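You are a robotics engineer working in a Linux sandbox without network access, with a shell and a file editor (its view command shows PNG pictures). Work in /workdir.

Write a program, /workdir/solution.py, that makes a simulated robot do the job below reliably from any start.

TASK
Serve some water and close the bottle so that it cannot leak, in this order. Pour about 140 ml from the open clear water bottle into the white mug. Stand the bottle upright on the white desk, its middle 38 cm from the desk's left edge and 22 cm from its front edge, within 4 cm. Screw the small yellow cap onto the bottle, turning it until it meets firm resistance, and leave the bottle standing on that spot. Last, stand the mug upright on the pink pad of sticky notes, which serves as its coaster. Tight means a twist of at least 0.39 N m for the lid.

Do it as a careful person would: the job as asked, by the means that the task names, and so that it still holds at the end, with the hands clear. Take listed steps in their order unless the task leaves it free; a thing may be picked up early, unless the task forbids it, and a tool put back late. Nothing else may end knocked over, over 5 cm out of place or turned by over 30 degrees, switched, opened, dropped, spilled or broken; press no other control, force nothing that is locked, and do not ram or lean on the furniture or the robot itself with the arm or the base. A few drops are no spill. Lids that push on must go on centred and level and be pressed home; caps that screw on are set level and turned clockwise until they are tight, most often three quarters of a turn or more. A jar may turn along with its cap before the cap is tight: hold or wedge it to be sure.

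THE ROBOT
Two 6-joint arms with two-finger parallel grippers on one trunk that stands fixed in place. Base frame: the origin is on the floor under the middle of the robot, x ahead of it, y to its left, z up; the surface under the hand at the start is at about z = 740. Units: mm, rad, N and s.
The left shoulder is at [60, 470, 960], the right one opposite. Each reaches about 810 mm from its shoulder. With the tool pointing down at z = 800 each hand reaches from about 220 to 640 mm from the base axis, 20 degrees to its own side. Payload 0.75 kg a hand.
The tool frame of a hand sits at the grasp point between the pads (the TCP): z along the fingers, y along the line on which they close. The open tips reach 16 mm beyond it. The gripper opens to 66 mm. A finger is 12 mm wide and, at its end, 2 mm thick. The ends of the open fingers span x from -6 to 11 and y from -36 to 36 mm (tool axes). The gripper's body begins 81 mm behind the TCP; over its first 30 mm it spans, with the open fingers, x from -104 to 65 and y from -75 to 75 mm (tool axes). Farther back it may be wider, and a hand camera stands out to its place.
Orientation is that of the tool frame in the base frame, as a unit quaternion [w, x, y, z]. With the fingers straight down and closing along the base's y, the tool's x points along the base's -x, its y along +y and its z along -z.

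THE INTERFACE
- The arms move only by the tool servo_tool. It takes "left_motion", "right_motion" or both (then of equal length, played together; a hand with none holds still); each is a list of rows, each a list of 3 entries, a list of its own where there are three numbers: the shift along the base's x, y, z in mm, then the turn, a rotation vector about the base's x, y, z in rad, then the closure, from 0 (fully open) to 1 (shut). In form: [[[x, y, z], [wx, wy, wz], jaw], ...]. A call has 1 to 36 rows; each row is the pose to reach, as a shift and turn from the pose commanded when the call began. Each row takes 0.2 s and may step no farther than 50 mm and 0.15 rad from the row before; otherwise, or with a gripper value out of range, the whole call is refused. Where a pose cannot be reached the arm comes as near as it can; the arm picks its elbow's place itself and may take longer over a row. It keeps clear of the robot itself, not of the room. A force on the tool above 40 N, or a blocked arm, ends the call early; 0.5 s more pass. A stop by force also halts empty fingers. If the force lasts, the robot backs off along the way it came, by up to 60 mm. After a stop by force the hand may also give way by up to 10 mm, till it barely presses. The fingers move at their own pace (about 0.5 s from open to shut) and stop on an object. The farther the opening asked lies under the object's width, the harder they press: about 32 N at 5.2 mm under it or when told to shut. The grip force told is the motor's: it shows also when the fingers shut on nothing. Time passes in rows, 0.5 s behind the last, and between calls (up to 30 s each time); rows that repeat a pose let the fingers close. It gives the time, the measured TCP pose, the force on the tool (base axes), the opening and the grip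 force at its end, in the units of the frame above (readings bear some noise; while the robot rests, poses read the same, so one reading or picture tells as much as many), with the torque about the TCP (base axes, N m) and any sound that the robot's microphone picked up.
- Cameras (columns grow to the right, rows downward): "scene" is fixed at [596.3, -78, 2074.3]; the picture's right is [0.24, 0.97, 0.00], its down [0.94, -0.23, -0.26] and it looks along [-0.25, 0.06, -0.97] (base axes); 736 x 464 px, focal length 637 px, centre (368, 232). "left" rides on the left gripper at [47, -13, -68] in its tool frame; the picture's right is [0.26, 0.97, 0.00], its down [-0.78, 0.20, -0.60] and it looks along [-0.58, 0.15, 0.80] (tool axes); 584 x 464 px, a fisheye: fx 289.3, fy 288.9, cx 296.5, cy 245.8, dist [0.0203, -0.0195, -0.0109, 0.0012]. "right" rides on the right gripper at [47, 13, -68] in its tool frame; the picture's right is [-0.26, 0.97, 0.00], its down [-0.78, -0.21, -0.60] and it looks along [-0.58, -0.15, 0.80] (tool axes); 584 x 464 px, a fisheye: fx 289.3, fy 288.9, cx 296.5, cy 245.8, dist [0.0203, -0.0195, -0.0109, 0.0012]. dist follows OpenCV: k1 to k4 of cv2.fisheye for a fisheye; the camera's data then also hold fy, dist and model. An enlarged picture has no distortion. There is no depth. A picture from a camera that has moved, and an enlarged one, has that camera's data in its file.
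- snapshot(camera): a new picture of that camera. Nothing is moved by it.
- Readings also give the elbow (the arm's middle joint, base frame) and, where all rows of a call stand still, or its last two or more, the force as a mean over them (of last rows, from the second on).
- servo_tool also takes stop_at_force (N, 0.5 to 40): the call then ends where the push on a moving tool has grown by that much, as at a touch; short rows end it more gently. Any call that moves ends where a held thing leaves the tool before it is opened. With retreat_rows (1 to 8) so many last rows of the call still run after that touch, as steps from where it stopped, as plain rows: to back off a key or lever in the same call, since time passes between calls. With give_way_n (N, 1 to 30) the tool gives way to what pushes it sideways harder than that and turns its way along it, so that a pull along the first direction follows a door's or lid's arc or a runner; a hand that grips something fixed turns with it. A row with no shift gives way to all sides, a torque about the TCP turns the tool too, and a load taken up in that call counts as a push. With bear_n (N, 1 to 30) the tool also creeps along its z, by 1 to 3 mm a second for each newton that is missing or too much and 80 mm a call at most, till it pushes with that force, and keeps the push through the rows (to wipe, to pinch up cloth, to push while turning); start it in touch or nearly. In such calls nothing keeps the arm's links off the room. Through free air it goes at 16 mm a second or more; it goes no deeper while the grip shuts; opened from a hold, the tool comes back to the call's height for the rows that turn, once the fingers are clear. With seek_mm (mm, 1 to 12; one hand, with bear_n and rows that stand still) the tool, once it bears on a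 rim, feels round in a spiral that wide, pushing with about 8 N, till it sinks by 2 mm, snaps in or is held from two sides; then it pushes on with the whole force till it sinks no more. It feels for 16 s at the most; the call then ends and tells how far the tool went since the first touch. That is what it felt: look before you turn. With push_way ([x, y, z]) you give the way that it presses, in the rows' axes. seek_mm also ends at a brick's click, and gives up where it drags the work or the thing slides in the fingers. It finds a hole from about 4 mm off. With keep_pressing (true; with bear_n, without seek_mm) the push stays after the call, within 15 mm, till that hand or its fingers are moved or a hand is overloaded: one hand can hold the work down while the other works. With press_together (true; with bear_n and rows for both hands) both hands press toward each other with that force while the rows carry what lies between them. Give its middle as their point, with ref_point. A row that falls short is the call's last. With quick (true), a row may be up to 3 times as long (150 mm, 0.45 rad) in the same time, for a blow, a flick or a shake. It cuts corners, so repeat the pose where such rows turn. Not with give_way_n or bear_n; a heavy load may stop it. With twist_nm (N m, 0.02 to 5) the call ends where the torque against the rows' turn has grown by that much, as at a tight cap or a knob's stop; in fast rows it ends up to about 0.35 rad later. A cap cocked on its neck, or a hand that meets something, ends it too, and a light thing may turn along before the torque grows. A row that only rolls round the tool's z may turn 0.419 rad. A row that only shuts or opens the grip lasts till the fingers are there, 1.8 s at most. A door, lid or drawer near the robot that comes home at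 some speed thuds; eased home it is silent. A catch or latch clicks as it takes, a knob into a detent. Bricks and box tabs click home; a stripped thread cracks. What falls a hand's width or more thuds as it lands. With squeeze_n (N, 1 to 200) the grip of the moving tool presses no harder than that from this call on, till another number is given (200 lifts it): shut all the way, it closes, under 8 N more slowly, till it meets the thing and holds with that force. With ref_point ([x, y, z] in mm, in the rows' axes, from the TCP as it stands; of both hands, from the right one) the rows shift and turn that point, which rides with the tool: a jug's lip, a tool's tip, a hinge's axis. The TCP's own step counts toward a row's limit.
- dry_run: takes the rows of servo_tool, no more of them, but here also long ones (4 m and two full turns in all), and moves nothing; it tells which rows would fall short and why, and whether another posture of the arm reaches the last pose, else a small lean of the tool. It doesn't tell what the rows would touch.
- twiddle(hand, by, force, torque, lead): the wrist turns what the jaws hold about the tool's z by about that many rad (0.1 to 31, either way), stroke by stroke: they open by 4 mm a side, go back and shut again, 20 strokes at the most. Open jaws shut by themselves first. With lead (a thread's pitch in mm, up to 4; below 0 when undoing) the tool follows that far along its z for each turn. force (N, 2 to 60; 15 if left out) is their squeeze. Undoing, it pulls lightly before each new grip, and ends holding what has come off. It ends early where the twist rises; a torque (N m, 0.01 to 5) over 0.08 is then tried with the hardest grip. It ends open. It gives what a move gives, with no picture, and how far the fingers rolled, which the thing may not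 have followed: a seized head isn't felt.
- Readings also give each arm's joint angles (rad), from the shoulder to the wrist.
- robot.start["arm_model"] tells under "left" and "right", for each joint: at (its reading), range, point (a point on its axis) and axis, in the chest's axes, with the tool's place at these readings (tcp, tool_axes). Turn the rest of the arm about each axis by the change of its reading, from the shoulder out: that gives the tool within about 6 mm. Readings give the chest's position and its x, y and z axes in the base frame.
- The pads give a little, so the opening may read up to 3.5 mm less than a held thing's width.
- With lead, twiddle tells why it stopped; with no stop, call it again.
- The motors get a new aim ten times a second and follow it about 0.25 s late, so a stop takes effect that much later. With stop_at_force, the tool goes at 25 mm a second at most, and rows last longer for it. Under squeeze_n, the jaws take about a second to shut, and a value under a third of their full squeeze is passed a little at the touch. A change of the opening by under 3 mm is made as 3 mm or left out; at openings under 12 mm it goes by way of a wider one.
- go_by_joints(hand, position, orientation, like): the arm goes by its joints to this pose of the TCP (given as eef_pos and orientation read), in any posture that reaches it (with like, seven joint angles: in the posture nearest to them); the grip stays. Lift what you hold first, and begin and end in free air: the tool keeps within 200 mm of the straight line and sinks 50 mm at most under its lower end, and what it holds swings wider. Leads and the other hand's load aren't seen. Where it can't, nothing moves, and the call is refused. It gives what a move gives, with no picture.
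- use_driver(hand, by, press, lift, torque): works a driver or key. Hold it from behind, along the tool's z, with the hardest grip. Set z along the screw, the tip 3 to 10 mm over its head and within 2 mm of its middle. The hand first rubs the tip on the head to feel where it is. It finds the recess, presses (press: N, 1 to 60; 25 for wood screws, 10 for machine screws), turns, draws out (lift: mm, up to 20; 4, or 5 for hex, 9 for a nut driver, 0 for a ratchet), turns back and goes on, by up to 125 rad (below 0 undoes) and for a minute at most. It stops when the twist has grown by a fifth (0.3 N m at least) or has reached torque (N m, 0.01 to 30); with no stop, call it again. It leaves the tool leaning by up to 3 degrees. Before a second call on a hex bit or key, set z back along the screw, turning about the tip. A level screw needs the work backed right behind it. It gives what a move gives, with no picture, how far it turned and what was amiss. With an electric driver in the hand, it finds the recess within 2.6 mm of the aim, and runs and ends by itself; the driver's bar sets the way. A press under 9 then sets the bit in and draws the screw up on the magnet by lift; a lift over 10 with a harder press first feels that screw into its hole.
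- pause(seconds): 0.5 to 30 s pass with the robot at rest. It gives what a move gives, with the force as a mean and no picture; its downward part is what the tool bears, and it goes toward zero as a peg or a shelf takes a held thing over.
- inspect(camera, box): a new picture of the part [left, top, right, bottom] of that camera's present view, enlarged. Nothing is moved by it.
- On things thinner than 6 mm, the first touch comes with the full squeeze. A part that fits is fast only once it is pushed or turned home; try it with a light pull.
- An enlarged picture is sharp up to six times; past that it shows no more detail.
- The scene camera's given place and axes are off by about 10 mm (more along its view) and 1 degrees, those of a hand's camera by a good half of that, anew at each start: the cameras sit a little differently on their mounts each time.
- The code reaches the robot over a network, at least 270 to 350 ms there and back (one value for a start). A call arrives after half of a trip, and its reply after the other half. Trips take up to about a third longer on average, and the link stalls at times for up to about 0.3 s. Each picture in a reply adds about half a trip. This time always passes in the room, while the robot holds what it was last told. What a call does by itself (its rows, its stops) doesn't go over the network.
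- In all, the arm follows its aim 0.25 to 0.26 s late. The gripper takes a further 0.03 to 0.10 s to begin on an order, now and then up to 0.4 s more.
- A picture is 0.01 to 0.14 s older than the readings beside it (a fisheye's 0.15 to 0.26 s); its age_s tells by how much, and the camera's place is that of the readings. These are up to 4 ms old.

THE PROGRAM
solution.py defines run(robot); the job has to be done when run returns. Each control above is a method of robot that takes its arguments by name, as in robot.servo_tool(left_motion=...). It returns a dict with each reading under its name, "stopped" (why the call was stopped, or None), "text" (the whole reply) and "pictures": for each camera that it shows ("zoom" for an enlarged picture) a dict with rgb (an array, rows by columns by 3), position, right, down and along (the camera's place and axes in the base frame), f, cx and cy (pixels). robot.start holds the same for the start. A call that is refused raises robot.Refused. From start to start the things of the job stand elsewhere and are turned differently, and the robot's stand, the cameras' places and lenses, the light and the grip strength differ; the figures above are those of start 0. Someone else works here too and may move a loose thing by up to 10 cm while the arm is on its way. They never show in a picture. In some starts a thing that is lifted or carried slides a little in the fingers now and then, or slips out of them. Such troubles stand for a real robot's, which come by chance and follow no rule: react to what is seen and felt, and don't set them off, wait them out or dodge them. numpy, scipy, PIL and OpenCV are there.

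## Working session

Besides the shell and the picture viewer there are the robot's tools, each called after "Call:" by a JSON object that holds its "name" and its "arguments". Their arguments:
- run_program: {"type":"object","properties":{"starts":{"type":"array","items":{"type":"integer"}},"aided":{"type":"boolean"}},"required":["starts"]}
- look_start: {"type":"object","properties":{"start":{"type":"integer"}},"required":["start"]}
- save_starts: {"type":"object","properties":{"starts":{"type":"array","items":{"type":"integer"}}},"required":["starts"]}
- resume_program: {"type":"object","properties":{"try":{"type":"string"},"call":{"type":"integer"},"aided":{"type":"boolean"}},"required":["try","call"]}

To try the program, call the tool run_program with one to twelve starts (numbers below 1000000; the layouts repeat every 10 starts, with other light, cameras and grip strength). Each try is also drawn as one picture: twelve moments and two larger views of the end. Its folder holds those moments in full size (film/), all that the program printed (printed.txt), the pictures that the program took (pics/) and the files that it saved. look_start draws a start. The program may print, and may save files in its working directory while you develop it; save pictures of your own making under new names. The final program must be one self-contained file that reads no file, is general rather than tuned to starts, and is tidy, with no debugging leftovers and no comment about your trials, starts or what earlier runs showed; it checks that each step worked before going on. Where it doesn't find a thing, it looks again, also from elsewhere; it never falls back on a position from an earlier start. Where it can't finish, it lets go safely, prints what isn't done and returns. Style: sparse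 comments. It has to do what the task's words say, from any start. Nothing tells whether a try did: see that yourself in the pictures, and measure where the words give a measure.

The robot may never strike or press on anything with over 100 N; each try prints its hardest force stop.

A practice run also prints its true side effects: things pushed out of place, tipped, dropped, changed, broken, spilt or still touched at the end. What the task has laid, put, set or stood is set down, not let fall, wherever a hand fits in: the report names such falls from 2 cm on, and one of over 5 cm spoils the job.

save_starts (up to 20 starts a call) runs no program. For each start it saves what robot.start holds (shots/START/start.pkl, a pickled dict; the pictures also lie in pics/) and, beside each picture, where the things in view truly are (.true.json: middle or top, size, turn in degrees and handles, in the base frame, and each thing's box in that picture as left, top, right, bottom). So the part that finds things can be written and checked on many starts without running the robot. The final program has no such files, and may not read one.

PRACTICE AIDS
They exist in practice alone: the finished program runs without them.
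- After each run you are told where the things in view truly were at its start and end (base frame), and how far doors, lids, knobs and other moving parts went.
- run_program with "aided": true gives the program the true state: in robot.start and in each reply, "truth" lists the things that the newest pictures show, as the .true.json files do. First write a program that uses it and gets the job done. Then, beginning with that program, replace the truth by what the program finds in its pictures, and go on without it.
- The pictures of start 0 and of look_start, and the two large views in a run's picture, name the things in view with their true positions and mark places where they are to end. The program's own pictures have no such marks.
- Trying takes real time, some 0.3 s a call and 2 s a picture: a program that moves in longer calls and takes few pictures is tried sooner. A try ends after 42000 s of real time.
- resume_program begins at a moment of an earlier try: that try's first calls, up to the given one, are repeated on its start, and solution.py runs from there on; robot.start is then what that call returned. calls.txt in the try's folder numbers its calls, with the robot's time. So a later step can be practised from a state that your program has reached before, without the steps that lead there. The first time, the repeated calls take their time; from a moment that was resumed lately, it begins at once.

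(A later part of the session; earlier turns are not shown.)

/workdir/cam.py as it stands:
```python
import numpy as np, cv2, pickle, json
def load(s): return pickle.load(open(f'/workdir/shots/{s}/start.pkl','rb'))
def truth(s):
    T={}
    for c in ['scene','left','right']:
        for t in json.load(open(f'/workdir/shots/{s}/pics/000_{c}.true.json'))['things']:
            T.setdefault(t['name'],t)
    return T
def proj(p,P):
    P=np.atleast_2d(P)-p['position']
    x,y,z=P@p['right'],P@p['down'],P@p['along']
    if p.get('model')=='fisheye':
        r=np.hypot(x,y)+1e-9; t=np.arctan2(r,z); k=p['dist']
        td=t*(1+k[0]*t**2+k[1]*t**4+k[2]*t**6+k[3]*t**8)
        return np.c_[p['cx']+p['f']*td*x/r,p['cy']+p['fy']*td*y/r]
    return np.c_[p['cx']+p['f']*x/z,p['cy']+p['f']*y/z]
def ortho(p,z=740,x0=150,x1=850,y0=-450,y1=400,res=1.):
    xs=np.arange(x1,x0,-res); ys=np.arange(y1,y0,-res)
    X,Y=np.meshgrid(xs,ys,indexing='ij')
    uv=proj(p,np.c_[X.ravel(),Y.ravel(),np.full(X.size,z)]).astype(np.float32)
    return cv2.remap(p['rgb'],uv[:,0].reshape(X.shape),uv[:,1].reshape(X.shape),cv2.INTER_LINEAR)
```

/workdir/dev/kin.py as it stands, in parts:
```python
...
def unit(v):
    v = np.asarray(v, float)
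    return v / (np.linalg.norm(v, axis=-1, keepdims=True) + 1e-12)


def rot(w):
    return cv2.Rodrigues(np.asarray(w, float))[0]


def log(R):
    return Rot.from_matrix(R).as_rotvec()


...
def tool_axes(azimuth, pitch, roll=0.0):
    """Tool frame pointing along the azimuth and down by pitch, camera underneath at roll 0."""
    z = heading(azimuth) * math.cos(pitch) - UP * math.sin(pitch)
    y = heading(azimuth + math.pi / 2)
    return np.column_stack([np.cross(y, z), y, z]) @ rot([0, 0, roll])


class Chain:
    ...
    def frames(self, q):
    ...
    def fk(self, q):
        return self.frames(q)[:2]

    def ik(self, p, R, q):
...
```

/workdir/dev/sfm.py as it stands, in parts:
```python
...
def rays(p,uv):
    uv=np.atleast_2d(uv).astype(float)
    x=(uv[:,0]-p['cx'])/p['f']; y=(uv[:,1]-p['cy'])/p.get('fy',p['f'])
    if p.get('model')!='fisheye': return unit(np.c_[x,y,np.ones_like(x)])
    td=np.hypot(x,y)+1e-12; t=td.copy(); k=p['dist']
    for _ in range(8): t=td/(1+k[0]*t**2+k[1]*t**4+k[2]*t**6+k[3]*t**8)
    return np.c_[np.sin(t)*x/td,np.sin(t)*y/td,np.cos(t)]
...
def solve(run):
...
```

View /tmp/a.png

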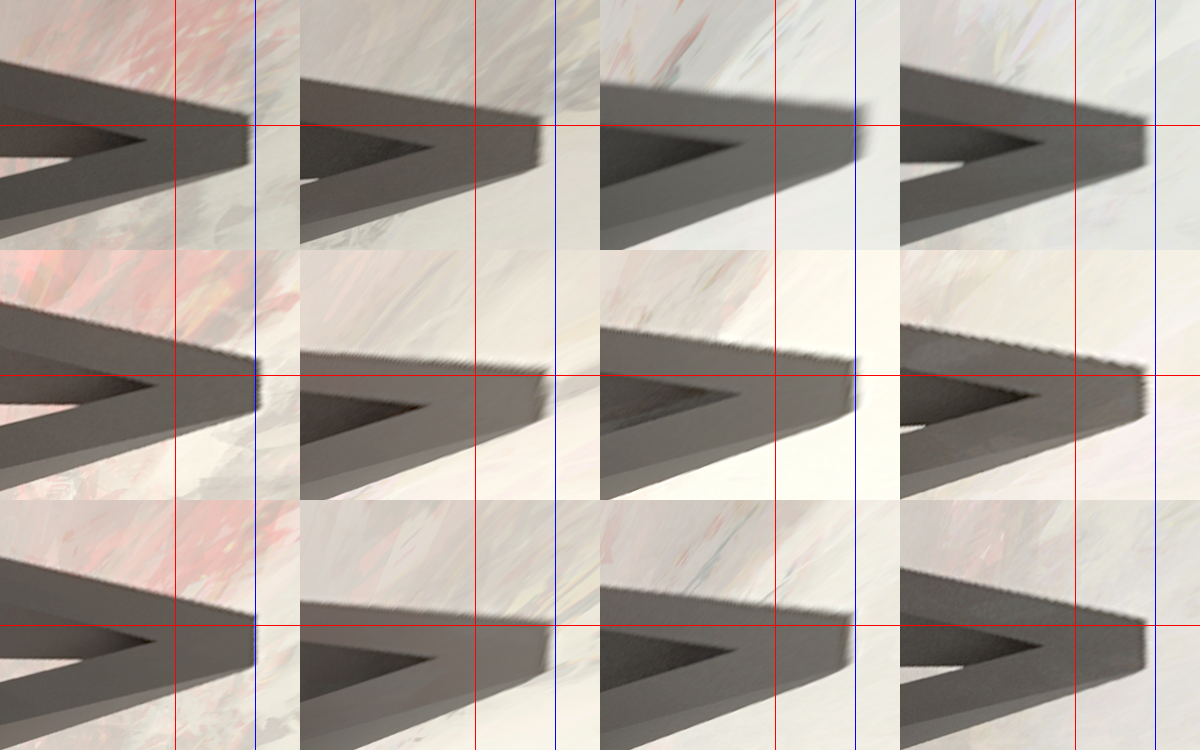

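```bash
cd /workdir; cat > dev/cal1.py <<'E'
from sfm import *
def features(pic):
    grey = cv2.cvtColor(pic["rgb"], cv2.COLOR_RGB2GRAY)
    keys, desc = cv2.SIFT_create(1500, contrastThreshold=0.02).detectAndCompute(grey, None)
    return rays(pic, np.array([k.pt for k in keys]) - 0.25), np.sqrt(desc / desc.sum(1, keepdims=True))
def match(a,b):
    S=a[1]@b[1].T; j=S.argmax(1); top=np.partition(S,-2,axis=1)[:,-2:]
    ok=(1-top[:,1]<0.56*(1-top[:,0]))&(S.argmax(0)[j]==np.arange(len(j)))
    r,s=a[0][ok],b[0][j[ok]]
    moved=np.linalg.norm(r-s,axis=1)>0.015
    return r[moved],s[moved]
def campose(c,v,x):
    p0,R0=c.fk(v['q']); p,R=c.fk(v['q']+x[:6])
    return p+R@(R0.T@(v['Cc']-p0)+x[9:12]),R@rot(x[6:9])@R0.T@v['Rc']
SIG=np.r_[np.radians([1,.7,.8,2.5,2.5,2.5,.6,.6,.6]),6,6,6]
def calibrate(start,V):
    C={s:Chain(start,s) for s in ('left','right')}
    for v in V:
        if 'F' not in v: v['F']=features(v['pic'])
    I,Jx,A,B=[],[],[],[]
    for i in range(len(V)):
        for j in range(i):
            a,b=match(V[i]['F'],V[j]['F'])
            if len(a)>=10 and np.linalg.norm(V[i]['Cc']-V[j]['Cc'])>30: I+=[i]*len(a);Jx+=[j]*len(a);A.append(a);B.append(b)
    A,B,I,Jx=np.vstack(A),np.vstack(B),np.array(I),np.array(Jx)
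    def err(z):
        x=dict(zip(C,z.reshape(2,12)*SIG))
        P,R=map(np.array,zip(*[campose(C[v['side']],v,x[v['side']]) for v in V]))
        a=np.einsum('nij,nj->ni',R[I],A); b=np.einsum('nij,nj->ni',R[Jx],B); t=unit(P[I]-P[Jx])
        ta,tb=np.cross(t,a),np.cross(t,b)
        return (ta*b).sum(1)/np.sqrt((ta**2).sum(1)+(tb**2).sum(1))
    z=np.zeros(24)
    for scale in np.r_[np.geomspace(.05,.002,10),[.002]*4]:
        e=err(z); J=np.column_stack([(err(z+d)-e)/1e-3 for d in np.eye(24)*1e-3])
        w=1/(1+(e/scale)**2)**2/(2*scale)**2
        H=J.T@(J*w[:,None])+np.eye(24)
        z=z-np.linalg.solve(H,J.T@(w*e)+z)
    return C,dict(zip(C,z.reshape(2,12)*SIG)),len(e),(abs(e)<.004).mean(),np.linalg.inv(H)
def tests(C):
    D=math.radians;T=[]
    for s,p,R,q in [('right',[570,-80,850],tool_axes(D(35),D(30)),[.8,.5,1.6,0,-.5,0]),('right',[300,-140,757],tool_axes(D(30),D(90)),[.8,.5,1.6,0,1,0]),('right',[420,-80,960],tool_axes(D(30),D(90)),[.8,.5,1.,0,1.5,0]),('left',[420,-80,850],tool_axes(D(-55),D(30)),[.8,.5,1.6,0,-.5,0]),('left',[390,70,825],tool_axes(D(-30),D(90)),[.8,.5,1.6,0,1,0])]:
        T.append((s,C[s].ik(np.array(p,float),R,q)))
    return T
if __name__=='__main__':
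  for run in ['004_start0','004_start13','004_start25']:
    start,V,X,desc,good=pickle.load(open(f'/workdir/dev/sfm_{run}.pkl','rb'))
    t=time.time(); C,xf,n,inl,cov=calibrate(start,V); print(run,n,inl,time.time()-t)
    for s in xf: print(s,np.degrees(xf[s][:9]),xf[s][9:])
    E=np.array([np.r_[np.degrees(log(campose(C[v['side']],v,xf[v['side']])[1]@v['Rt'].T)),campose(C[v['side']],v,xf[v['side']])[0]-v['Ct']] for v in V if v['n']>30]); print('vs sfm',E.mean(0),E.std(0))
    rng=np.random.default_rng(0); T=tests(C)
    for k in range(4):
        sub=[V[i] for i in np.r_[rng.choice(30,9,False),30+rng.choice(30,9,False)]]
        t=time.time(); C,x,n,inl,cov=calibrate(start,sub)
        print('  ',n,round(inl,2),round(time.time()-t,1),*[C[s].fk(q+x[s][:6])[0]-C[s].fk(q+xf[s][:6])[0] for s,q in T],np.array([np.degrees(np.linalg.norm(log(C[s].fk(q+x[s][:6])[1]@C[s].fk(q+xf[s][:6])[1].T))) for s,q in T]))
E
cd dev; time python3 cal1.py
```

```text
004_start0 54102 0.626834497800451 20.18596577644348
left [ 1.49  0.   -0.06 -3.27  0.45 -2.02  0.14 -0.34  0.15] [-1.69 -0.08  2.51]
right [-0.64  0.09 -0.25  0.87  2.6   0.68  1.25 -0.28  0.02] [-10.03  -4.7    8.49]
vs sfm [-0.32  0.28 -0.41 -2.31  1.96 -0.65] [0.08 0.1  0.08 1.74 1.26 1.21]
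   5070 0.62 2.3 [ 0.42 -0.52 -0.5 ] [ 0.18 -0.05 -0.43] [ 0.32  0.05 -0.55] [-0.45 -0.05 -0.07] [-0.25  0.06 -0.01] [0.1  0.09 0.08 0.1  0.09]
   4579 0.69 2.4 [ 0.45 -0.87  1.35] [ 0.53 -0.57  0.99] [ 0.44 -1.01  1.22] [-0.43 -0.37  0.56] [-0.14 -0.36  0.34] [0.15 0.1  0.09 0.15 0.15]
   3567 0.57 2.1 [ 1.34  0.07 -0.79] [ 1.13  0.67 -0.51] [ 0.93  0.01 -0.39] [ 0.02 -0.26  0.9 ] [ 0.17 -0.17  0.73] [0.09 0.08 0.09 0.09 0.09]
   4547 0.64 2.4 [-0.66 -1.14  0.04] [-0.89 -1.17  0.18] [-0.6  -0.56 -0.01] [-0.52 -0.33 -1.67] [-0.53 -0.3  -1.29] [0.14 0.14 0.12 0.15 0.16]
004_start13 60675 0.5050515039142975 24.467687129974365
left [-0.08 -0.23  0.13  1.71 -1.79 -0.17 -0.11 -0.17 -0.08] [ 1.69  6.7  -8.87]
right [-0.33  0.02 -0.24 -0.59  0.81 -1.93  0.13 -0.21 -0.17] [-2.35  2.64 -2.25]
vs sfm [ 0.29 -0.83 -0.04 -3.07 -5.86 -0.03] [0.15 0.16 0.14 1.45 1.13 2.69]
   5319 0.52 2.6 [-0.36 -0.62 -0.25] [-0.37 -0.71 -0.16] [-0.09 -0.33 -0.35] [-0.08  0.21 -0.19] [-0.12  0.11 -0.22] [0.08 0.05 0.05 0.09 0.09]
   5619 0.54 2.6 [-0.73  0.19 -0.41] [-0.66 -0.24 -0.25] [-0.5   0.19 -0.42] [0.15 0.63 0.19] [0.04 0.54 0.15] [0.09 0.11 0.1  0.05 0.02]
   4160 0.42 2.4 [-0.4   0.4   0.76] [-0.26  0.14  0.55] [-0.4   0.1   0.67] [0.34 0.07 0.93] [0.19 0.16 0.96] [0.08 0.08 0.07 0.07 0.07]
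   4823 0.5 2.6 [-0.22 -0.98 -0.05] [-0.37 -0.88  0.04] [-0.14 -0.54 -0.1 ] [-0.23 -0.28 -0.46] [-0.16 -0.23 -0.38] [0.1  0.09 0.07 0.04 0.04]
004_start25 63882 0.5573244419398266 24.652883529663086
left [-0.36 -0.06  0.98  0.14 -0.43  0.87  0.35 -0.29 -0.04] [-2.98  0.89  6.95]
right [-0.11  0.76 -0.84  1.45  0.05  1.52 -0.1   0.06  0.07] [-4.22  2.23 10.85]
vs sfm [-0.22  0.86  0.54  4.67  2.65 -3.69] [0.12 0.22 0.11 1.21 1.47 1.6 ]
   5306 0.54 2.7 [-0.72 -1.51  0.58] [-0.81 -1.64  0.63] [-0.51 -1.11  0.5 ] [-0.95 -0.95 -0.29] [-0.65 -0.89 -0.28] [0.14 0.14 0.12 0.11 0.1 ]
   5736 0.59 2.9 [-1.54 -0.7   0.4 ] [-1.49 -1.2   0.27] [-1.09 -0.16 -0.03] [-0.38  0.01 -2.43] [-0.29  0.   -2.1 ] [0.06 0.08 0.1  0.15 0.15]
   4446 0.48 2.6 [0.27 0.15 2.92] [0.5  0.41 1.96] [-0.   -0.34  2.51] [ 1.08 -0.24  1.04] [1.25 0.01 0.78] [0.24 0.24 0.23 0.22 0.18]
   5054 0.55 2.6 [ 0.11 -0.04  0.53] [0.06 0.07 0.42] [-0.09 -0.1   0.56] [ 0.   -0.26  0.  ] [ 0.07 -0.16  0.04] [0.08 0.08 0.06 0.09 0.09]
real	1m40.689s
user	2m41.828s
sys	0m4.133s
```

```bash
cd /workdir; cat > dev/design.py <<'E'
from cal1 import *
start,V,X,desc,good=pickle.load(open('/workdir/dev/sfm_004_start25.pkl','rb'))
X=X[good]; rng=np.random.default_rng(3); X=X[rng.choice(len(X),120,False)]
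C={s:Chain(start,s) for s in ('left','right')}; D=math.radians
M={}
for s in C:
    W=[v for v in V if v['side']==s]; v=W[0]
    G=np.array([w['pic']['rgb'].mean(2) for w in W]); m=cv2.erode((np.percentile(G,80,axis=0)>95).astype(np.uint8),np.ones((25,25)))
    M[s]=(v['R'].T@v['Rc'],v['R'].T@(v['Cc']-v['p']),m,v['pic'])
def cand(s):
    c=C[s]
    while True:
        p=np.round([rng.uniform(28,50),rng.uniform(-22,2) if s=='right' else rng.uniform(0,24),rng.uniform(105,113)])*10
        az=10*round(np.degrees(math.atan2(*(p-c.shoulder)[[1,0]])+rng.uniform(-.8,.8))/10); pitch=int(rng.choice([50,60,70,80,90])); roll=10*int(rng.integers(-12,13))
        if pitch==90: az,roll=az-roll,0
        R=tool_axes(D(az),D(pitch),D(roll)); q=c.ik(p,R,[.9,.2,1.4,0,1,0])
        if q is None or q[2]<.6 or abs(q[3])>1.3 or q[4]>2.0 or q[4]<.3 or abs(q[5])>2.6: continue
        v=dict(q=q,Rc=R@M[s][0],Cc=p+R@M[s][1])
        def rr(x):
            P,Rr=campose(c,v,x*SIG); return unit((X-P)@Rr)
        r=rr(np.zeros(12)); pic=dict(M[s][3],position=v['Cc'],right=v['Rc'][:,0],down=v['Rc'][:,1],along=v['Rc'][:,2])
        def vis(Y):
            uv=proj(pic,Y).round().astype(int); ok=(uv[:,0]>10)&(uv[:,0]<574)&(uv[:,1]>10)&(uv[:,1]<454)
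            ok[ok]=M[s][2][uv[ok,1],uv[ok,0]]>0; return ok
        ok=vis(X)
        if ok.mean()<.4: continue
        Jc=np.stack([(rr(d)-r)/1e-3 for d in np.eye(12)*1e-3],2)/.003
        J=np.zeros((len(X),3,24)); k=0 if s=='left' else 12; J[:,:,k:k+12]=Jc
        L=np.linalg.norm(X-v['Cc'],axis=1); JX=(np.eye(3)-r[:,:,None]*r[:,None,:])@v['Rc'].T/L[:,None,None]/.003
        J*=ok[:,None,None]*.5; JX*=ok[:,None,None]*.5
        return dict(s=s,spec=(*map(int,p),az,pitch,roll),q=q,A=np.einsum('nij,nik->jk',J,J),B=np.einsum('nij,nik->njk',J,JX),Dd=np.einsum('nij,nik->njk',JX,JX),cover=vis(GR))
GR=np.array([[x,y,z] for x in range(250,700,50) for y in range(-250,330,50) for z in (750,835)]+[[x,y,933] for x in range(450,700,50) for y in range(-220,80,50)],float)
cands={s:[cand(s) for _ in range(400)] for s in C}
T=tests(C); JT=[]
for s,q in T:
    p,R,ax,pt=C[s].frames(q); J=np.zeros((6,24)); k=0 if s=='left' else 12
    J[:,k:k+6]=np.hstack([np.cross(ax,p-pt),200*ax]).T*SIG[:6]; JT.append(J)
JT=np.vstack(JT)
def cost(S):
    A=sum(c['A'] for c in S)+np.eye(24); B=sum(c['B'] for c in S); Dd=sum(c['Dd'] for c in S)+1e-6*np.eye(3)
    H=A-np.einsum('nij,nkj->ik',B@np.linalg.inv(Dd),B)
    cov=np.sum([c['cover'] for c in S],0)
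    return np.sqrt(np.trace(JT@np.linalg.solve(H,JT.T))/5)+0.25*np.maximum(5-cov,0).mean()
S=[cands[s][i] for s in C for i in range(9)]; best=cost(S); print(best)
for it in range(3):
    for i in range(18):
        for c in cands[S[i]['s']]:
            if any(np.linalg.norm(np.subtract(c['spec'][:3],o['spec'][:3]))<50 for k,o in enumerate(S) if k!=i): continue
            N=S[:i]+[c]+S[i+1:]; k=cost(N)
            if k<best: best,S=k,N
    print(best,np.sum([c['cover'] for c in S],0).min())
import itertools
for s in C:
    L=[c for c in S if c['s']==s]; Q=np.array([c['q'] for c in L]); Dm=np.abs(Q[:,None]-Q[None]).max(2)
    o=min(itertools.permutations(range(9)),key=lambda o:sum(Dm[a,b] for a,b in zip(o,o[1:])))
    print(s,[L[i]['spec'] for i in o]); print(Q[list(o)])
E
cd dev; time python3 design.py
```

```text
2.719438175608726
2.2061222915277874 4
2.1998421072046432 4
2.19678949678374 5
left [(430, 210, 1070, -80, 50, 60), (300, 150, 1070, -60, 50, 50), (470, 230, 1100, -70, 50, -30), (440, 0, 1100, -10, 50, 100), (330, 30, 1050, -70, 90, 0), (290, 80, 1130, -100, 50, -70), (280, 230, 1100, -40, 50, -40), (310, 80, 1070, -10, 50, 10), (430, 70, 1110, -20, 70, -80)]
[[ 0.37  0.05  1.63  0.65  1.14 -2.26]
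 [ 0.87 -0.27  1.99  0.17  0.75 -1.13]
 [ 0.32  0.09  1.49  0.58  1.16 -0.51]
 [ 1.06  0.65  0.62 -0.53  1.41 -0.9 ]
 [ 1.02  0.65  0.62 -0.    1.87 -0.2 ]
 [ 0.81  0.02  1.47  0.58  1.25  0.21]
 [ 0.91 -0.53  2.09 -0.17  0.91  0.97]
 [ 1.25  0.1   1.57 -0.66  1.18  1.06]
 [ 0.89  0.55  0.64 -0.18  1.65  1.89]]
right [(300, -200, 1130, 10, 50, -10), (290, 20, 1110, 40, 50, -30), (390, -10, 1080, 30, 70, -40), (470, -220, 1070, 70, 90, 0), (440, -170, 1120, 80, 50, 10), (290, -120, 1060, 80, 50, 10), (330, -160, 1080, 90, 50, 100), (290, -30, 1080, -30, 90, 0), (480, -50, 1080, 10, 50, 100)]
[[ 1.14 -0.28  1.79 -0.59  1.25  0.87]
 [ 1.26  0.24  1.24 -0.4   1.08  0.12]
 [ 1.    0.61  0.64 -0.16  1.58 -0.25]
 [ 0.55  0.47  0.87 -0.    1.8  -0.68]
 [ 0.45  0.13  1.36  0.58  1.25 -0.84]
 [ 0.82 -0.16  1.91  0.49  0.84 -0.62]
 [ 0.59 -0.11  1.78  0.64  1.12  0.58]
 [ 1.09  0.58  0.65  0.    1.92  1.61]
 [ 0.93  0.5   0.94 -0.49  1.2   2.57]]
real	0m20.960s
user	0m20.397s
sys	0m0.448s
```

```bash
cd /workdir; cat > dev/p1.py <<'E'
import itertools
import math

import cv2
import numpy as np
from scipy import ndimage
from scipy.optimize import least_squares
from scipy.spatial.transform import Rotation

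DEG = math.pi / 180
UP = np.array([0.0, 0.0, 1.0])
JOINTS = [0, 1, 3, 4, 5, 6]


class Failed(Exception):
    pass


# ---------------------------------------------------------------- geometry

def unit(v):
    v = np.asarray(v, float)
    return v / (np.linalg.norm(v, axis=-1, keepdims=True) + 1e-12)


def norm(v):
    return float(np.linalg.norm(v))


def rot(w):
    return cv2.Rodrigues(np.asarray(w, float))[0]


def log(R):
    return Rotation.from_matrix(R).as_rotvec()


def heading(angle):
    return np.array([math.cos(angle), math.sin(angle), 0.0])


def bearing(v):
    return math.atan2(v[1], v[0])


def tool_axes(azimuth, pitch, roll=0.0):
    """Tool pointing along the azimuth and down by the pitch; at roll 0 its camera is underneath."""
    z = heading(azimuth) * math.cos(pitch) - UP * math.sin(pitch)
    y = heading(azimuth + math.pi / 2)
    return np.column_stack([np.cross(y, z), y, z]) @ rot([0, 0, roll])


class Chain:
    """An arm's kinematics."""

    def __init__(self, start, side):
        model = start["arm_model"][side]
        C, origin = np.array(start["chest axes"], float).T, np.array(start["chest position"], float)
        self.at = np.array(model["at"])[JOINTS]
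        self.axis = unit(np.array(model["axis"])[JOINTS] @ C.T)
        self.point = np.array(model["point"])[JOINTS] @ C.T + origin
        self.low, self.high = np.array(model["range"])[JOINTS].T
        self.tcp = C @ np.array(model["tcp"]) + origin
        self.tool = Rotation.from_matrix(C @ np.array(model["tool_axes"]).T).as_matrix()
        self.shoulder = self.point[1]

    def frames(self, q):
        R, t = np.eye(3), np.zeros(3)
        axes, points = np.empty((6, 3)), np.empty((6, 3))
        for i in range(6):
            axes[i], points[i] = R @ self.axis[i], R @ self.point[i] + t
            R = R @ rot(self.axis[i] * (q[i] - self.at[i]))
            t = points[i] - R @ self.point[i]
        return R @ self.tcp + t, R @ self.tool, axes, points

    def fk(self, q):
        return self.frames(q)[:2]

    def ik(self, p, R, seed):
        q = np.array(seed, float)
        for _ in range(50):
            p1, R1, axes, points = self.frames(q)
            error = np.r_[p - p1, 200 * log(R @ R1.T)]
            if norm(error) < 0.03:
                return q
            J = np.hstack([np.cross(axes, p1 - points), 200 * axes]).T
            step = J.T @ np.linalg.solve(J @ J.T + 4 * np.eye(6), error)
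            q = np.clip(q + step * min(1, 0.3 / np.abs(step).max()), self.low, self.high)
        return None


class View:
    """A picture with the place and axes (right, down, along) of its camera."""

    def __init__(self, picture):
        self.rgb = picture["rgb"]
        self.p = np.array(picture["position"], float)
        self.R = Rotation.from_matrix(np.column_stack([picture[k] for k in ("right", "down", "along")])).as_matrix()
        self.f = np.array([picture["f"], picture.get("fy", picture["f"])])
        self.c = np.array([picture["cx"], picture["cy"]])
        self.dist = np.r_[picture["dist"][::-1], 1] if picture.get("model") == "fisheye" else None
        if self.dist is None:
            self.c = self.c - 0.5

    def pixels(self, points):
        d = (np.asarray(points, float) - self.p) @ self.R
        if self.dist is None:
            return self.c + self.f * d[..., :2] / np.maximum(d[..., 2:], 1e-3)
        r = np.linalg.norm(d[..., :2], axis=-1, keepdims=True) + 1e-9
        angle = np.minimum(np.arctan2(r, d[..., 2:]), 1.25)
        return self.c + self.f * angle * np.polyval(self.dist, angle ** 2) * d[..., :2] / r

    def own_rays(self, pixels):
        m = (np.asarray(pixels, float) - self.c) / self.f
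        if self.dist is None:
            return unit(np.concatenate([m, np.ones_like(m[..., :1])], -1))
        r = angle = np.linalg.norm(m, axis=-1, keepdims=True) + 1e-12
        for _ in range(8):
            angle = r / np.polyval(self.dist, angle ** 2)
        return np.concatenate([np.sin(angle) * m / r, np.cos(angle)], -1)

    def rays(self, pixels):
        return self.own_rays(pixels) @ self.R.T

    def sample(self, image, points, outside=0.0):
        uv = self.pixels(points).astype(np.float32)
        return cv2.remap(image, uv[..., 0], uv[..., 1], cv2.INTER_LINEAR, borderValue=(outside,) * 4)
E
cat > dev/p2.py <<'E'


# ---------------------------------------------------------------- arms

class Arm:
    """One arm. Poses are true ones: the readings corrected by the calibration."""

    def __init__(self, robot, readings, side):
        self.robot, self.readings, self.side = robot, readings, side
        self.chain = Chain(robot.start, side)
        self.error = np.zeros(12)  # joint offsets, then the camera's turn and shift on its mount
        self.jaw = 0.0
        self.aim = self.read_pose()

    def call(self, control, **arguments):
        reply = getattr(self.robot, control)(**arguments)
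        self.readings.update(reply)
        return reply

    def read(self, name):
        return self.readings[f"{self.side}_{name}"]

    def read_pose(self):
        w, x, y, z = self.read("orientation")
        return np.array(self.read("eef_pos"), float), Rotation.from_quat([x, y, z, w]).as_matrix()

    def read_joints(self):
        return np.array(self.read("joint angles"), float)[JOINTS]

    def joints(self):
        return self.read_joints() + self.error[:6]

    def pose(self):
        q, (p, R) = self.read_joints(), self.read_pose()
        (p0, R0), (p1, R1) = self.chain.fk(q), self.chain.fk(q + self.error[:6])
        return p1 + R1 @ R0.T @ (p - p0), R1 @ R0.T @ R

    def camera_pose(self, view, error):
        (p0, R0), (p1, R1) = self.chain.fk(view.q), self.chain.fk(view.q + error[:6])
        return p1 + R1 @ (R0.T @ (view.told_p - p0) + error[9:]), R1 @ rot(error[6:9]) @ R0.T @ view.told_R

    def look(self, box=None):
        if box is None:
            picture = self.robot.snapshot(camera=self.side)["pictures"][self.side]
        else:
            picture = self.robot.inspect(camera=self.side, box=[int(v) for v in box])["pictures"]["zoom"]
        view = View(picture)
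        view.arm, view.q, view.told_p, view.told_R = self, self.read_joints(), view.p, view.R
        view.p, view.R = self.camera_pose(view, self.error)
        if box is None:
            self.lens = view
        return view

    def zoom(self, point, radius):
        """An enlarged picture of a ball round the point."""
        lens = self.lens
        tool_p, tool_R = self.chain.fk(lens.q + self.error[:6])
        p, R = self.chain.fk(self.joints())
        centre = tool_p + tool_R @ R.T @ (point - p)
        u, v = lens.pixels(centre)
        height, width = lens.rgb.shape[:2]
        half = min(max(lens.f[0] * radius / norm(centre - lens.p), 40), 160)
        u, v = np.clip(u, half, width - half), np.clip(v, half, height - half)
        return self.look([u - half, v - half, u + half, v + half])

    def posture(self, p, R, seed=None):
        q = self.chain.ik(np.asarray(p, float), R, self.joints() if seed is None else seed)
        if q is None:
            raise Failed(f"the {self.side} hand can't reach {np.round(p)}")
        return q

    def swing(self, q):
        """Goes by the joints, through free air."""
        q = q - self.error[:6]
        p, R = self.chain.fk(q)
        x, y, z, w = Rotation.from_matrix(R).as_quat()
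        reply = self.call("go_by_joints", hand=self.side, position=p.tolist(), orientation=[w, x, y, z],
                          like=np.insert(q, 2, 0.0).tolist())
        self.aim = self.read_pose() if reply["stopped"] else (p, R)
        return reply

    def send(self, aims, **options):
        """Plays poses, given as they would be read; ends at a stop."""
        for first in range(0, len(aims), 36):
            part = aims[first:first + 36]
            rows = [[(p - self.aim[0]).tolist(), log(R @ self.aim[1].T).tolist(), self.jaw] for p, R in part]
            reply = self.call("servo_tool", **{f"{self.side}_motion": rows}, **options)
            self.aim = self.read_pose() if reply["stopped"] else part[-1]
            if reply["stopped"]:
                break
        return reply

    def follow(self, poses, step=30.0, turn=0.12, bias=False, **options):
        """Goes straight through the true poses; with bias, the present lag of the arm is allowed for."""
        (p0, R0), q = self.read_pose(), self.joints()
        shift, twist = (self.aim[0] - p0, self.aim[1] @ R0.T) if bias else (np.zeros(3), np.eye(3))
        aims, last = [], self.aim
        for p, R in poses:
            q = self.posture(p, R, q)
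            p, R = self.chain.fk(q - self.error[:6])
            p, R = p + shift, twist @ R
            d, w = p - last[0], log(R @ last[1].T)
            n = max(1, math.ceil(norm(d) / step), math.ceil(norm(w) / turn))
            aims += [(last[0] + d * i / n, rot(w * i / n) @ last[1]) for i in range(1, n + 1)]
            last = p, R
        return self.send(aims, **options)

    def move(self, p, R=None, **options):
        return self.follow([(p, self.pose()[1] if R is None else R)], **options)

    def grip(self, jaw, rows=3, **options):
        self.jaw = float(jaw)
        self.send([self.aim] * rows, **options)
        return self.read("grip_width")


# ---------------------------------------------------------------- calibration

# Places (mm) and azimuth, pitch and roll (degrees) from which the hands survey the desk.
SURVEY = {
    "right": [(300, -200, 1130, 10, 50, -10), (290, 20, 1110, 40, 50, -30), (390, -10, 1080, 30, 70, -40),
              (470, -220, 1070, 70, 90, 0), (440, -170, 1120, 80, 50, 10), (290, -120, 1060, 80, 50, 10),
              (330, -160, 1080, 90, 50, 100), (480, -50, 1080, 10, 50, 100), (290, -30, 1080, -30, 90, 0)],
    "left": [(430, 70, 1110, -20, 70, -80), (310, 80, 1070, -10, 50, 10), (280, 230, 1100, -40, 50, -40),
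             (290, 80, 1130, -100, 50, -70), (330, 30, 1050, -70, 90, 0), (440, 0, 1100, -10, 50, 100),
             (430, 210, 1070, -80, 50, 60), (300, 150, 1070, -60, 50, 50), (470, 230, 1100, -70, 50, -30)],
}
PARK = {"right": (300, -480, 1130, 0, 90, 0), "left": (270, 340, 1130, -30, 90, 0)}
ERROR_SPREAD = np.r_[np.array([1, 0.7, 0.8, 2.5, 2.5, 2.5, 0.6, 0.6, 0.6]) * DEG, 6, 6, 6]


def station(arm, spec):
    arm.swing(arm.posture(spec[:3], tool_axes(*np.array(spec[3:]) * DEG), [0.9, 0.2, 1.4, 0, 1, 0]))


def features(view):
    grey = cv2.cvtColor(view.rgb, cv2.COLOR_RGB2GRAY)
    keys, codes = cv2.SIFT_create(1500, contrastThreshold=0.02).detectAndCompute(grey, None)
    return view.own_rays(np.array([k.pt for k in keys]) - 0.25), np.sqrt(codes / codes.sum(1, keepdims=True))


def matches(a, b):
    likeness = a[1] @ b[1].T
    best, top = likeness.argmax(1), np.partition(likeness, -2, axis=1)[:, -2:]
    sure = (1 - top[:, 1] < 0.56 * (1 - top[:, 0])) & (likeness.argmax(0)[best] == np.arange(len(best)))
    pairs = np.hstack([a[0][sure], b[0][best[sure]]])
    return pairs[np.linalg.norm(pairs[:, :3] - pairs[:, 3:], axis=1) > 0.015]


def calibrate(arms, views):
    """Fits joint offsets and camera mounts so that the rays to features shared by two views meet."""
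    found = [features(v) for v in views]
    pairs = [(i, j, matches(found[i], found[j])) for i, j in itertools.combinations(range(len(views)), 2)
             if norm(views[i].told_p - views[j].told_p) > 30]
    data = np.vstack([np.c_[np.tile([i, j], (len(m), 1)), m] for i, j, m in pairs if len(m) >= 10])
    first, second = data[:, :2].T.astype(int)

    def misses(x):
        errors = dict(zip(arms, x.reshape(2, 12) * ERROR_SPREAD))
        p, R = map(np.array, zip(*[v.arm.camera_pose(v, errors[v.arm]) for v in views]))
        a, b = np.einsum("nij,nj->ni", R[first], data[:, 2:5]), np.einsum("nij,nj->ni", R[second], data[:, 5:])
        base = unit(p[first] - p[second])
        ta, tb = np.cross(base, a), np.cross(base, b)
        return (ta * b).sum(1) / np.sqrt((ta ** 2).sum(1) + (tb ** 2).sum(1))

    x = np.zeros(24)
    for scale in np.r_[np.geomspace(0.06, 0.002, 14), [0.002] * 5]:
        miss = misses(x)
        J = np.column_stack([(misses(x + d) - miss) / 1e-3 for d in np.eye(24) * 1e-3])
        weight = 1 / (2 * scale * (1 + (miss / scale) ** 2)) ** 2
        x -= np.linalg.solve(J.T @ (J * weight[:, None]) + np.eye(24), J.T @ (weight * miss) + x)
    for arm, error in zip(arms, x.reshape(2, 12) * ERROR_SPREAD):
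        arm.error = error
    for view in views:
        view.p, view.R = view.arm.camera_pose(view, view.arm.error)
    return np.abs(misses(x)) < 0.004
E
cat > dev/devrec.py <<'E'

import pickle, time
np.set_printoptions(precision=2, suppress=True, linewidth=170)
class Rec:
    def __init__(self, robot):
        self._r = robot; self.start = robot.start; self.Refused = robot.Refused; self.rec = []; self.notes = []
    def __getattr__(self, name):
        f = getattr(self._r, name)
        def g(**kw):
            r = f(**kw); self.rec.append((name, kw, r)); return r
        return g
    def save(self, **extra):
        pickle.dump(dict(start=self.start, rec=self.rec, notes=self.notes, **extra), open('rec.pkl', 'wb'))
def dump(v):
    return dict(rgb=v.rgb, p=v.p, R=v.R, f=v.f, c=v.c, dist=v.dist, side=v.arm.side if hasattr(v, 'arm') else 'scene', q=getattr(v, 'q', None))
E
cat > dev/e3.py <<'E'

def run(robot):
    robot = Rec(robot)
    readings = dict(robot.start)
    L, Rr = Arm(robot, readings, 'left'), Arm(robot, readings, 'right')
    T = {t['name']: t for t in robot.start['truth']}
    V = {}
    try:
        station(L, PARK['left'])
        views = []
        for arm in (Rr, L):
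            for spec in SURVEY[arm.side]:
                station(arm, spec)
                arm.call('pause', seconds=0.5)
                views.append(arm.look())
            station(arm, PARK[arm.side])
        ok = calibrate((L, Rr), views)
        print(len(ok), ok.mean(), [a.error / ERROR_SPREAD for a in (L, Rr)])
        V['survey'] = [dump(v) for v in views]
        B = np.array(T['water bottle']['centre']); M = np.array(T['mug']['centre']); C = np.array(T['lid']['centre'])
        def shot(arm, name, P, r):
            V[name + '_wide'] = dump(arm.look()); V[name] = dump(arm.zoom(np.array(P, float), r))
        a = Rr
        az = bearing(B - a.chain.shoulder)
        for k, (da, pit) in enumerate([(-.4, 36), (.3, 36)]):
            R = tool_axes(az + da, pit * DEG); p = np.r_[B[:2], 950] - heading(az + da) * 90
            if k == 0:
                a.swing(a.posture(p + UP * 100, R, [.8, .3, 1.6, 0, .3, 0]))
            a.move(p, R)
            print('aim', p, a.pose()[0] - p, np.degrees(log(a.pose()[1] @ R.T)))
            for i in range(4):
                a.move(p, R, bias=True); print('   ', a.pose()[0] - p, np.degrees(log(a.pose()[1] @ R.T)), a.read('contact_force'))
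            shot(a, f'bot{k}', B, 125); shot(a, f'neck{k}', B + UP * 92, 30)
        R = tool_axes(bearing(C - a.chain.shoulder), 90 * DEG)
        a.move(a.pose()[0] + UP * 100)
        a.swing(a.posture(np.r_[C[:2], 1020], R, [.8, .3, 1.6, 0, 1.3, 0]))
        p = np.r_[C[:2], 830]
        a.move(p, R)
        for i in range(4):
            print('   ', a.pose()[0] - p, np.degrees(log(a.pose()[1] @ R.T)), a.read('contact_force')); a.move(p, R, bias=True)
        shot(a, 'cap', C, 25)
        a.move(p + UP * 220); station(a, PARK['right'])
        a = L
        az = bearing(M - a.chain.shoulder)
        for k, (back, z, pit) in enumerate([(20, 930, 90), (60, 900, 70)]):
            R = tool_axes(az, pit * DEG); p = np.r_[M[:2], z] - heading(az) * back
            if k == 0:
                a.swing(a.posture(p + UP * 100, R, [.8, .3, 1.6, 0, 1.3, 0]))
            a.move(p, R)
            shot(a, f'mug{k}', M + UP * 20, 70)
    finally:
        robot.save(V=V, err={a.side: a.error for a in (L, Rr)})
E
cat dev/p1.py dev/p2.py dev/devrec.py dev/e3.py > solution.py
```

```text
(no output)
```

Call:
{"name": "run_program", "arguments": {"starts": [0,6], "aided": true}}

```text
start 0: the program crashed; ended at 118 s after 87 calls; force stops 0; side effects: none; picture: runs/005_start0/film.png
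truly, at the start (base frame, mm): water bottle middle [574.0, -49.0, 846.0], turned 119.0 degrees; mug middle [430.0, 32.0, 787.0], turned -179.0 degrees; white desk top top [580.0, -550.0, 740.0], turned -90.0 degrees; sticky notes middle [283.0, 219.0, 745.0], turned 142.0 degrees; wax heater lid middle [346.0, -294.0, 847.0], turned -90.0 degrees; lid middle [300.0, -140.0, 746.0], turned -90.0 degrees; wax heater middle [346.0, -294.0, 783.0], turned -90.0 degrees; heater dial middle [312.0, -382.0, 786.0], turned to 0.0 degrees (shut 0.0, open 240.0); wax heater cord middle [431.0, -308.0, 747.0]
truly, at the end (base frame, mm): water bottle middle [574.0, -49.0, 846.0], turned 119.0 degrees; mug middle [430.0, 32.0, 787.0], turned -179.0 degrees; white desk top top [580.0, -550.0, 740.0], turned -90.0 degrees; sticky notes middle [283.0, 219.0, 745.0], turned 142.0 degrees; wax heater lid middle [346.0, -294.0, 847.0], turned -90.0 degrees; heater dial middle [312.0, -382.0, 786.0], turned to 0.0 degrees (shut 0.0, open 240.0); bag of terminals middle [397.0, -636.0, 787.0], turned -90.0 degrees; wax heater middle [346.0, -294.0, 783.0], turned -90.0 degrees; wax heater cord middle [431.0, -308.0, 747.0]; wax heater plug middle [506.0, -297.0, 760.0], turned -72.0 degrees
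truly, parts that move: heater dial turns from 0 (shut) to 240 (open) degrees: 0 at the start, 0 to 0 on the way, 0 at the end; carton flap turns from 0 (shut) to 170 (open) degrees: 26.9 at the start, 26.9 to 26.9 on the way, 26.9 at the end
6740 0.657566765578635 [array([ 1.49,  0.06, -0.2 , -1.31,  0.2 , -0.84,  0.27, -0.49,  0.19, -0.3 , -0.01,  0.31]), array([-0.69,  0.04, -0.25,  0.35,  1.05,  0.26,  1.99, -0.43,  0.09, -1.68, -0.83,  1.28])]
aim [487.66 -74.4  950.  ] [ 0.55 -0.16 -2.75] [-0.09  0.24 -0.31]
    [ 0.35 -0.37 -4.05] [-0.26  0.32  0.  ] [2.3, 3.0, 4.6]
    [-0.11 -0.36 -4.72] [-0.46  0.29  0.15] [4.1, 6.4, 2.1]
    [-0.27 -0.45 -4.99] [-0.59  0.11  0.21] [6.3, 7.4, -0.8]
    [-1.06 -0.84 -5.76] [-0.37  0.67  0.12] [6.5, 8.5, -3.2]
aim [ 524.32 -124.05  950.  ] [-17.72  18.61 -24.28] [ -3.43   2.05 -19.92]
    [-18.53  18.17 -24.5 ] [ -3.26   2.74 -17.83] [12.5, 11.8, -5.3]
    [-18.88  18.85 -23.76] [ -2.82   2.74 -16.32] [12.0, 9.8, -5.3]
    [-1.64 -0.22  3.62] [ 1.17  0.42 -0.48] [-3.6, -0.9, -5.6]
    [0.09 0.1  5.98] [ 0.88 -0.97  0.48] [-7.0, -3.6, -2.3]
    [-1.11 -1.24  1.67] [-0.29 -0.06  0.11] [1.2, 2.5, 6.4]
    [-1.32 -1.75 -2.68] [-0.44  0.24  0.1 ] [-2.4, -3.2, 5.4]
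    [-1.36 -0.91 -2.99] [-0.13  0.41 -0.05] [-5.6, -5.3, 3.0]
    [-0.58 -1.   -2.59] [-0.12  0.42 -0.04] [-7.0, -10.0, -0.1]
Traceback (most recent call last):
  File "solution.py", line 366, in run
    a.swing(a.posture(p + UP * 100, R, [.8, .3, 1.6, 0, 1.3, 0]))
            ~~~~~~~~~^^^^^^^^^^^^^^^^^^^^^^^^^^^^^^^^^^^^^^^^^^^
  File "solution.py", line 196, in posture
    raise Failed(f"the {self.side} hand can't reach {np.round(p)}")
<run_path>.Failed: the left hand can't reach [ 417.   47. 1030.]

start 6: the program crashed; ended at 88 s after 68 calls; force stops 0; side effects: none; picture: runs/005_start6/film.png
truly, at the start (base frame, mm): water bottle middle [503.0, -165.0, 846.0], turned -2.0 degrees; mug middle [284.0, -34.0, 787.0], turned 166.0 degrees; sticky notes middle [337.0, 152.0, 745.0], turned -45.0 degrees; wax heater lid middle [346.0, -344.0, 847.0], turned -90.0 degrees; lid middle [300.0, -190.0, 746.0], turned -90.0 degrees; wax heater middle [346.0, -344.0, 783.0], turned -90.0 degrees; heater dial middle [312.0, -432.0, 786.0], turned to 0.0 degrees (shut 0.0, open 240.0); wax heater cord middle [431.0, -358.0, 747.0]
truly, at the end (base frame, mm): water bottle middle [503.0, -165.0, 846.0], turned -2.0 degrees; mug middle [284.0, -34.0, 787.0], turned 166.0 degrees; sticky notes middle [337.0, 152.0, 745.0], turned -45.0 degrees; wax heater lid middle [346.0, -344.0, 847.0], turned -90.0 degrees; wax heater middle [346.0, -344.0, 783.0], turned -90.0 degrees; lid middle [300.0, -190.0, 746.0], turned -90.0 degrees; wax heater plug middle [506.0, -347.0, 760.0], turned -72.0 degrees; wax heater cord middle [431.0, -358.0, 747.0]; mouse middle [608.0, -276.0, 761.0], turned -82.0 degrees; round mouse mat middle [575.0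, -323.0, 741.0], turned -90.0 degrees; mouse cord middle [630.0, -236.0, 752.0]; heater dial middle [312.0, -432.0, 786.0], turned to 0.0 degrees (shut 0.0, open 240.0); silver striped mouse middle [615.0, -353.0, 761.0], turned -76.0 degrees; screw middle [528.0, 5.0, 742.0], turned -83.0 degrees; screw middle [542.0, 1.0, 742.0], turned -100.0 degrees; screw middle [563.0, -2.0, 742.0], turned -95.0 degrees
truly, parts that move: heater dial turns from 0 (shut) to 240 (open) degrees: 0 at the start, 0 to 0 on the way, 0 at the end; carton flap turns from 0 (shut) to 170 (open) degrees: 26.9 at the start, 26.9 to 26.9 on the way, 26.9 at the end
6381 0.6343833254975709 [array([ 0.51,  0.37, -0.49, -0.46, -0.69, -0.79, -0.11, -0.41,  0.13,  0.55,  0.43, -0.97]), array([-1.11,  0.11,  0.14,  1.06, -0.59,  1.77,  0.47, -1.35,  0.41, -0.02,  0.2 , -1.75])]
aim [ 414.84 -183.12  950.  ] [ 0.02 -0.07  2.23] [-0.13  0.24 -0.33]
    [-0.3   0.52 -1.26] [0.21 0.11 0.22] [0.3, 3.7, 5.4]
    [-0.09  0.53 -1.12] [ 0.17 -0.13  0.32] [1.9, 2.2, 5.3]
    [-1.29 -1.69 -3.33] [-0.38  0.43  0.04] [-1.7, -1.9, 2.0]
    [-0.18 -1.98 -2.14] [-0.25  0.1  -0.15] [-1.6, -4.1, 2.1]
aim [ 447.25 -235.65  950.  ] [-15.82  22.01 -15.57] [ -1.9    1.69 -19.13]
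Traceback (most recent call last):
  File "solution.py", line 350, in run
    a.move(p, R, bias=True); print('   ', a.pose()[0] - p, np.degrees(log(a.pose()[1] @ R.T)), a.read('contact_force'))
    ~~~~~~^^^^^^^^^^^^^^^^^
  File "solution.py", line 236, in move
    return self.follow([(p, self.pose()[1] if R is None else R)], **options)
           ~~~~~~~~~~~^^^^^^^^^^^^^^^^^^^^^^^^^^^^^^^^^^^^^^^^^^^^^^^^^^^^^^
  File "solution.py", line 226, in follow
    q = self.posture(p, R, q)
  File "solution.py", line 196, in posture
    raise Failed(f"the {self.side} hand can't reach {np.round(p)}")
<run_path>.Failed: the right hand can't reach [ 447. -236.  950.]
```

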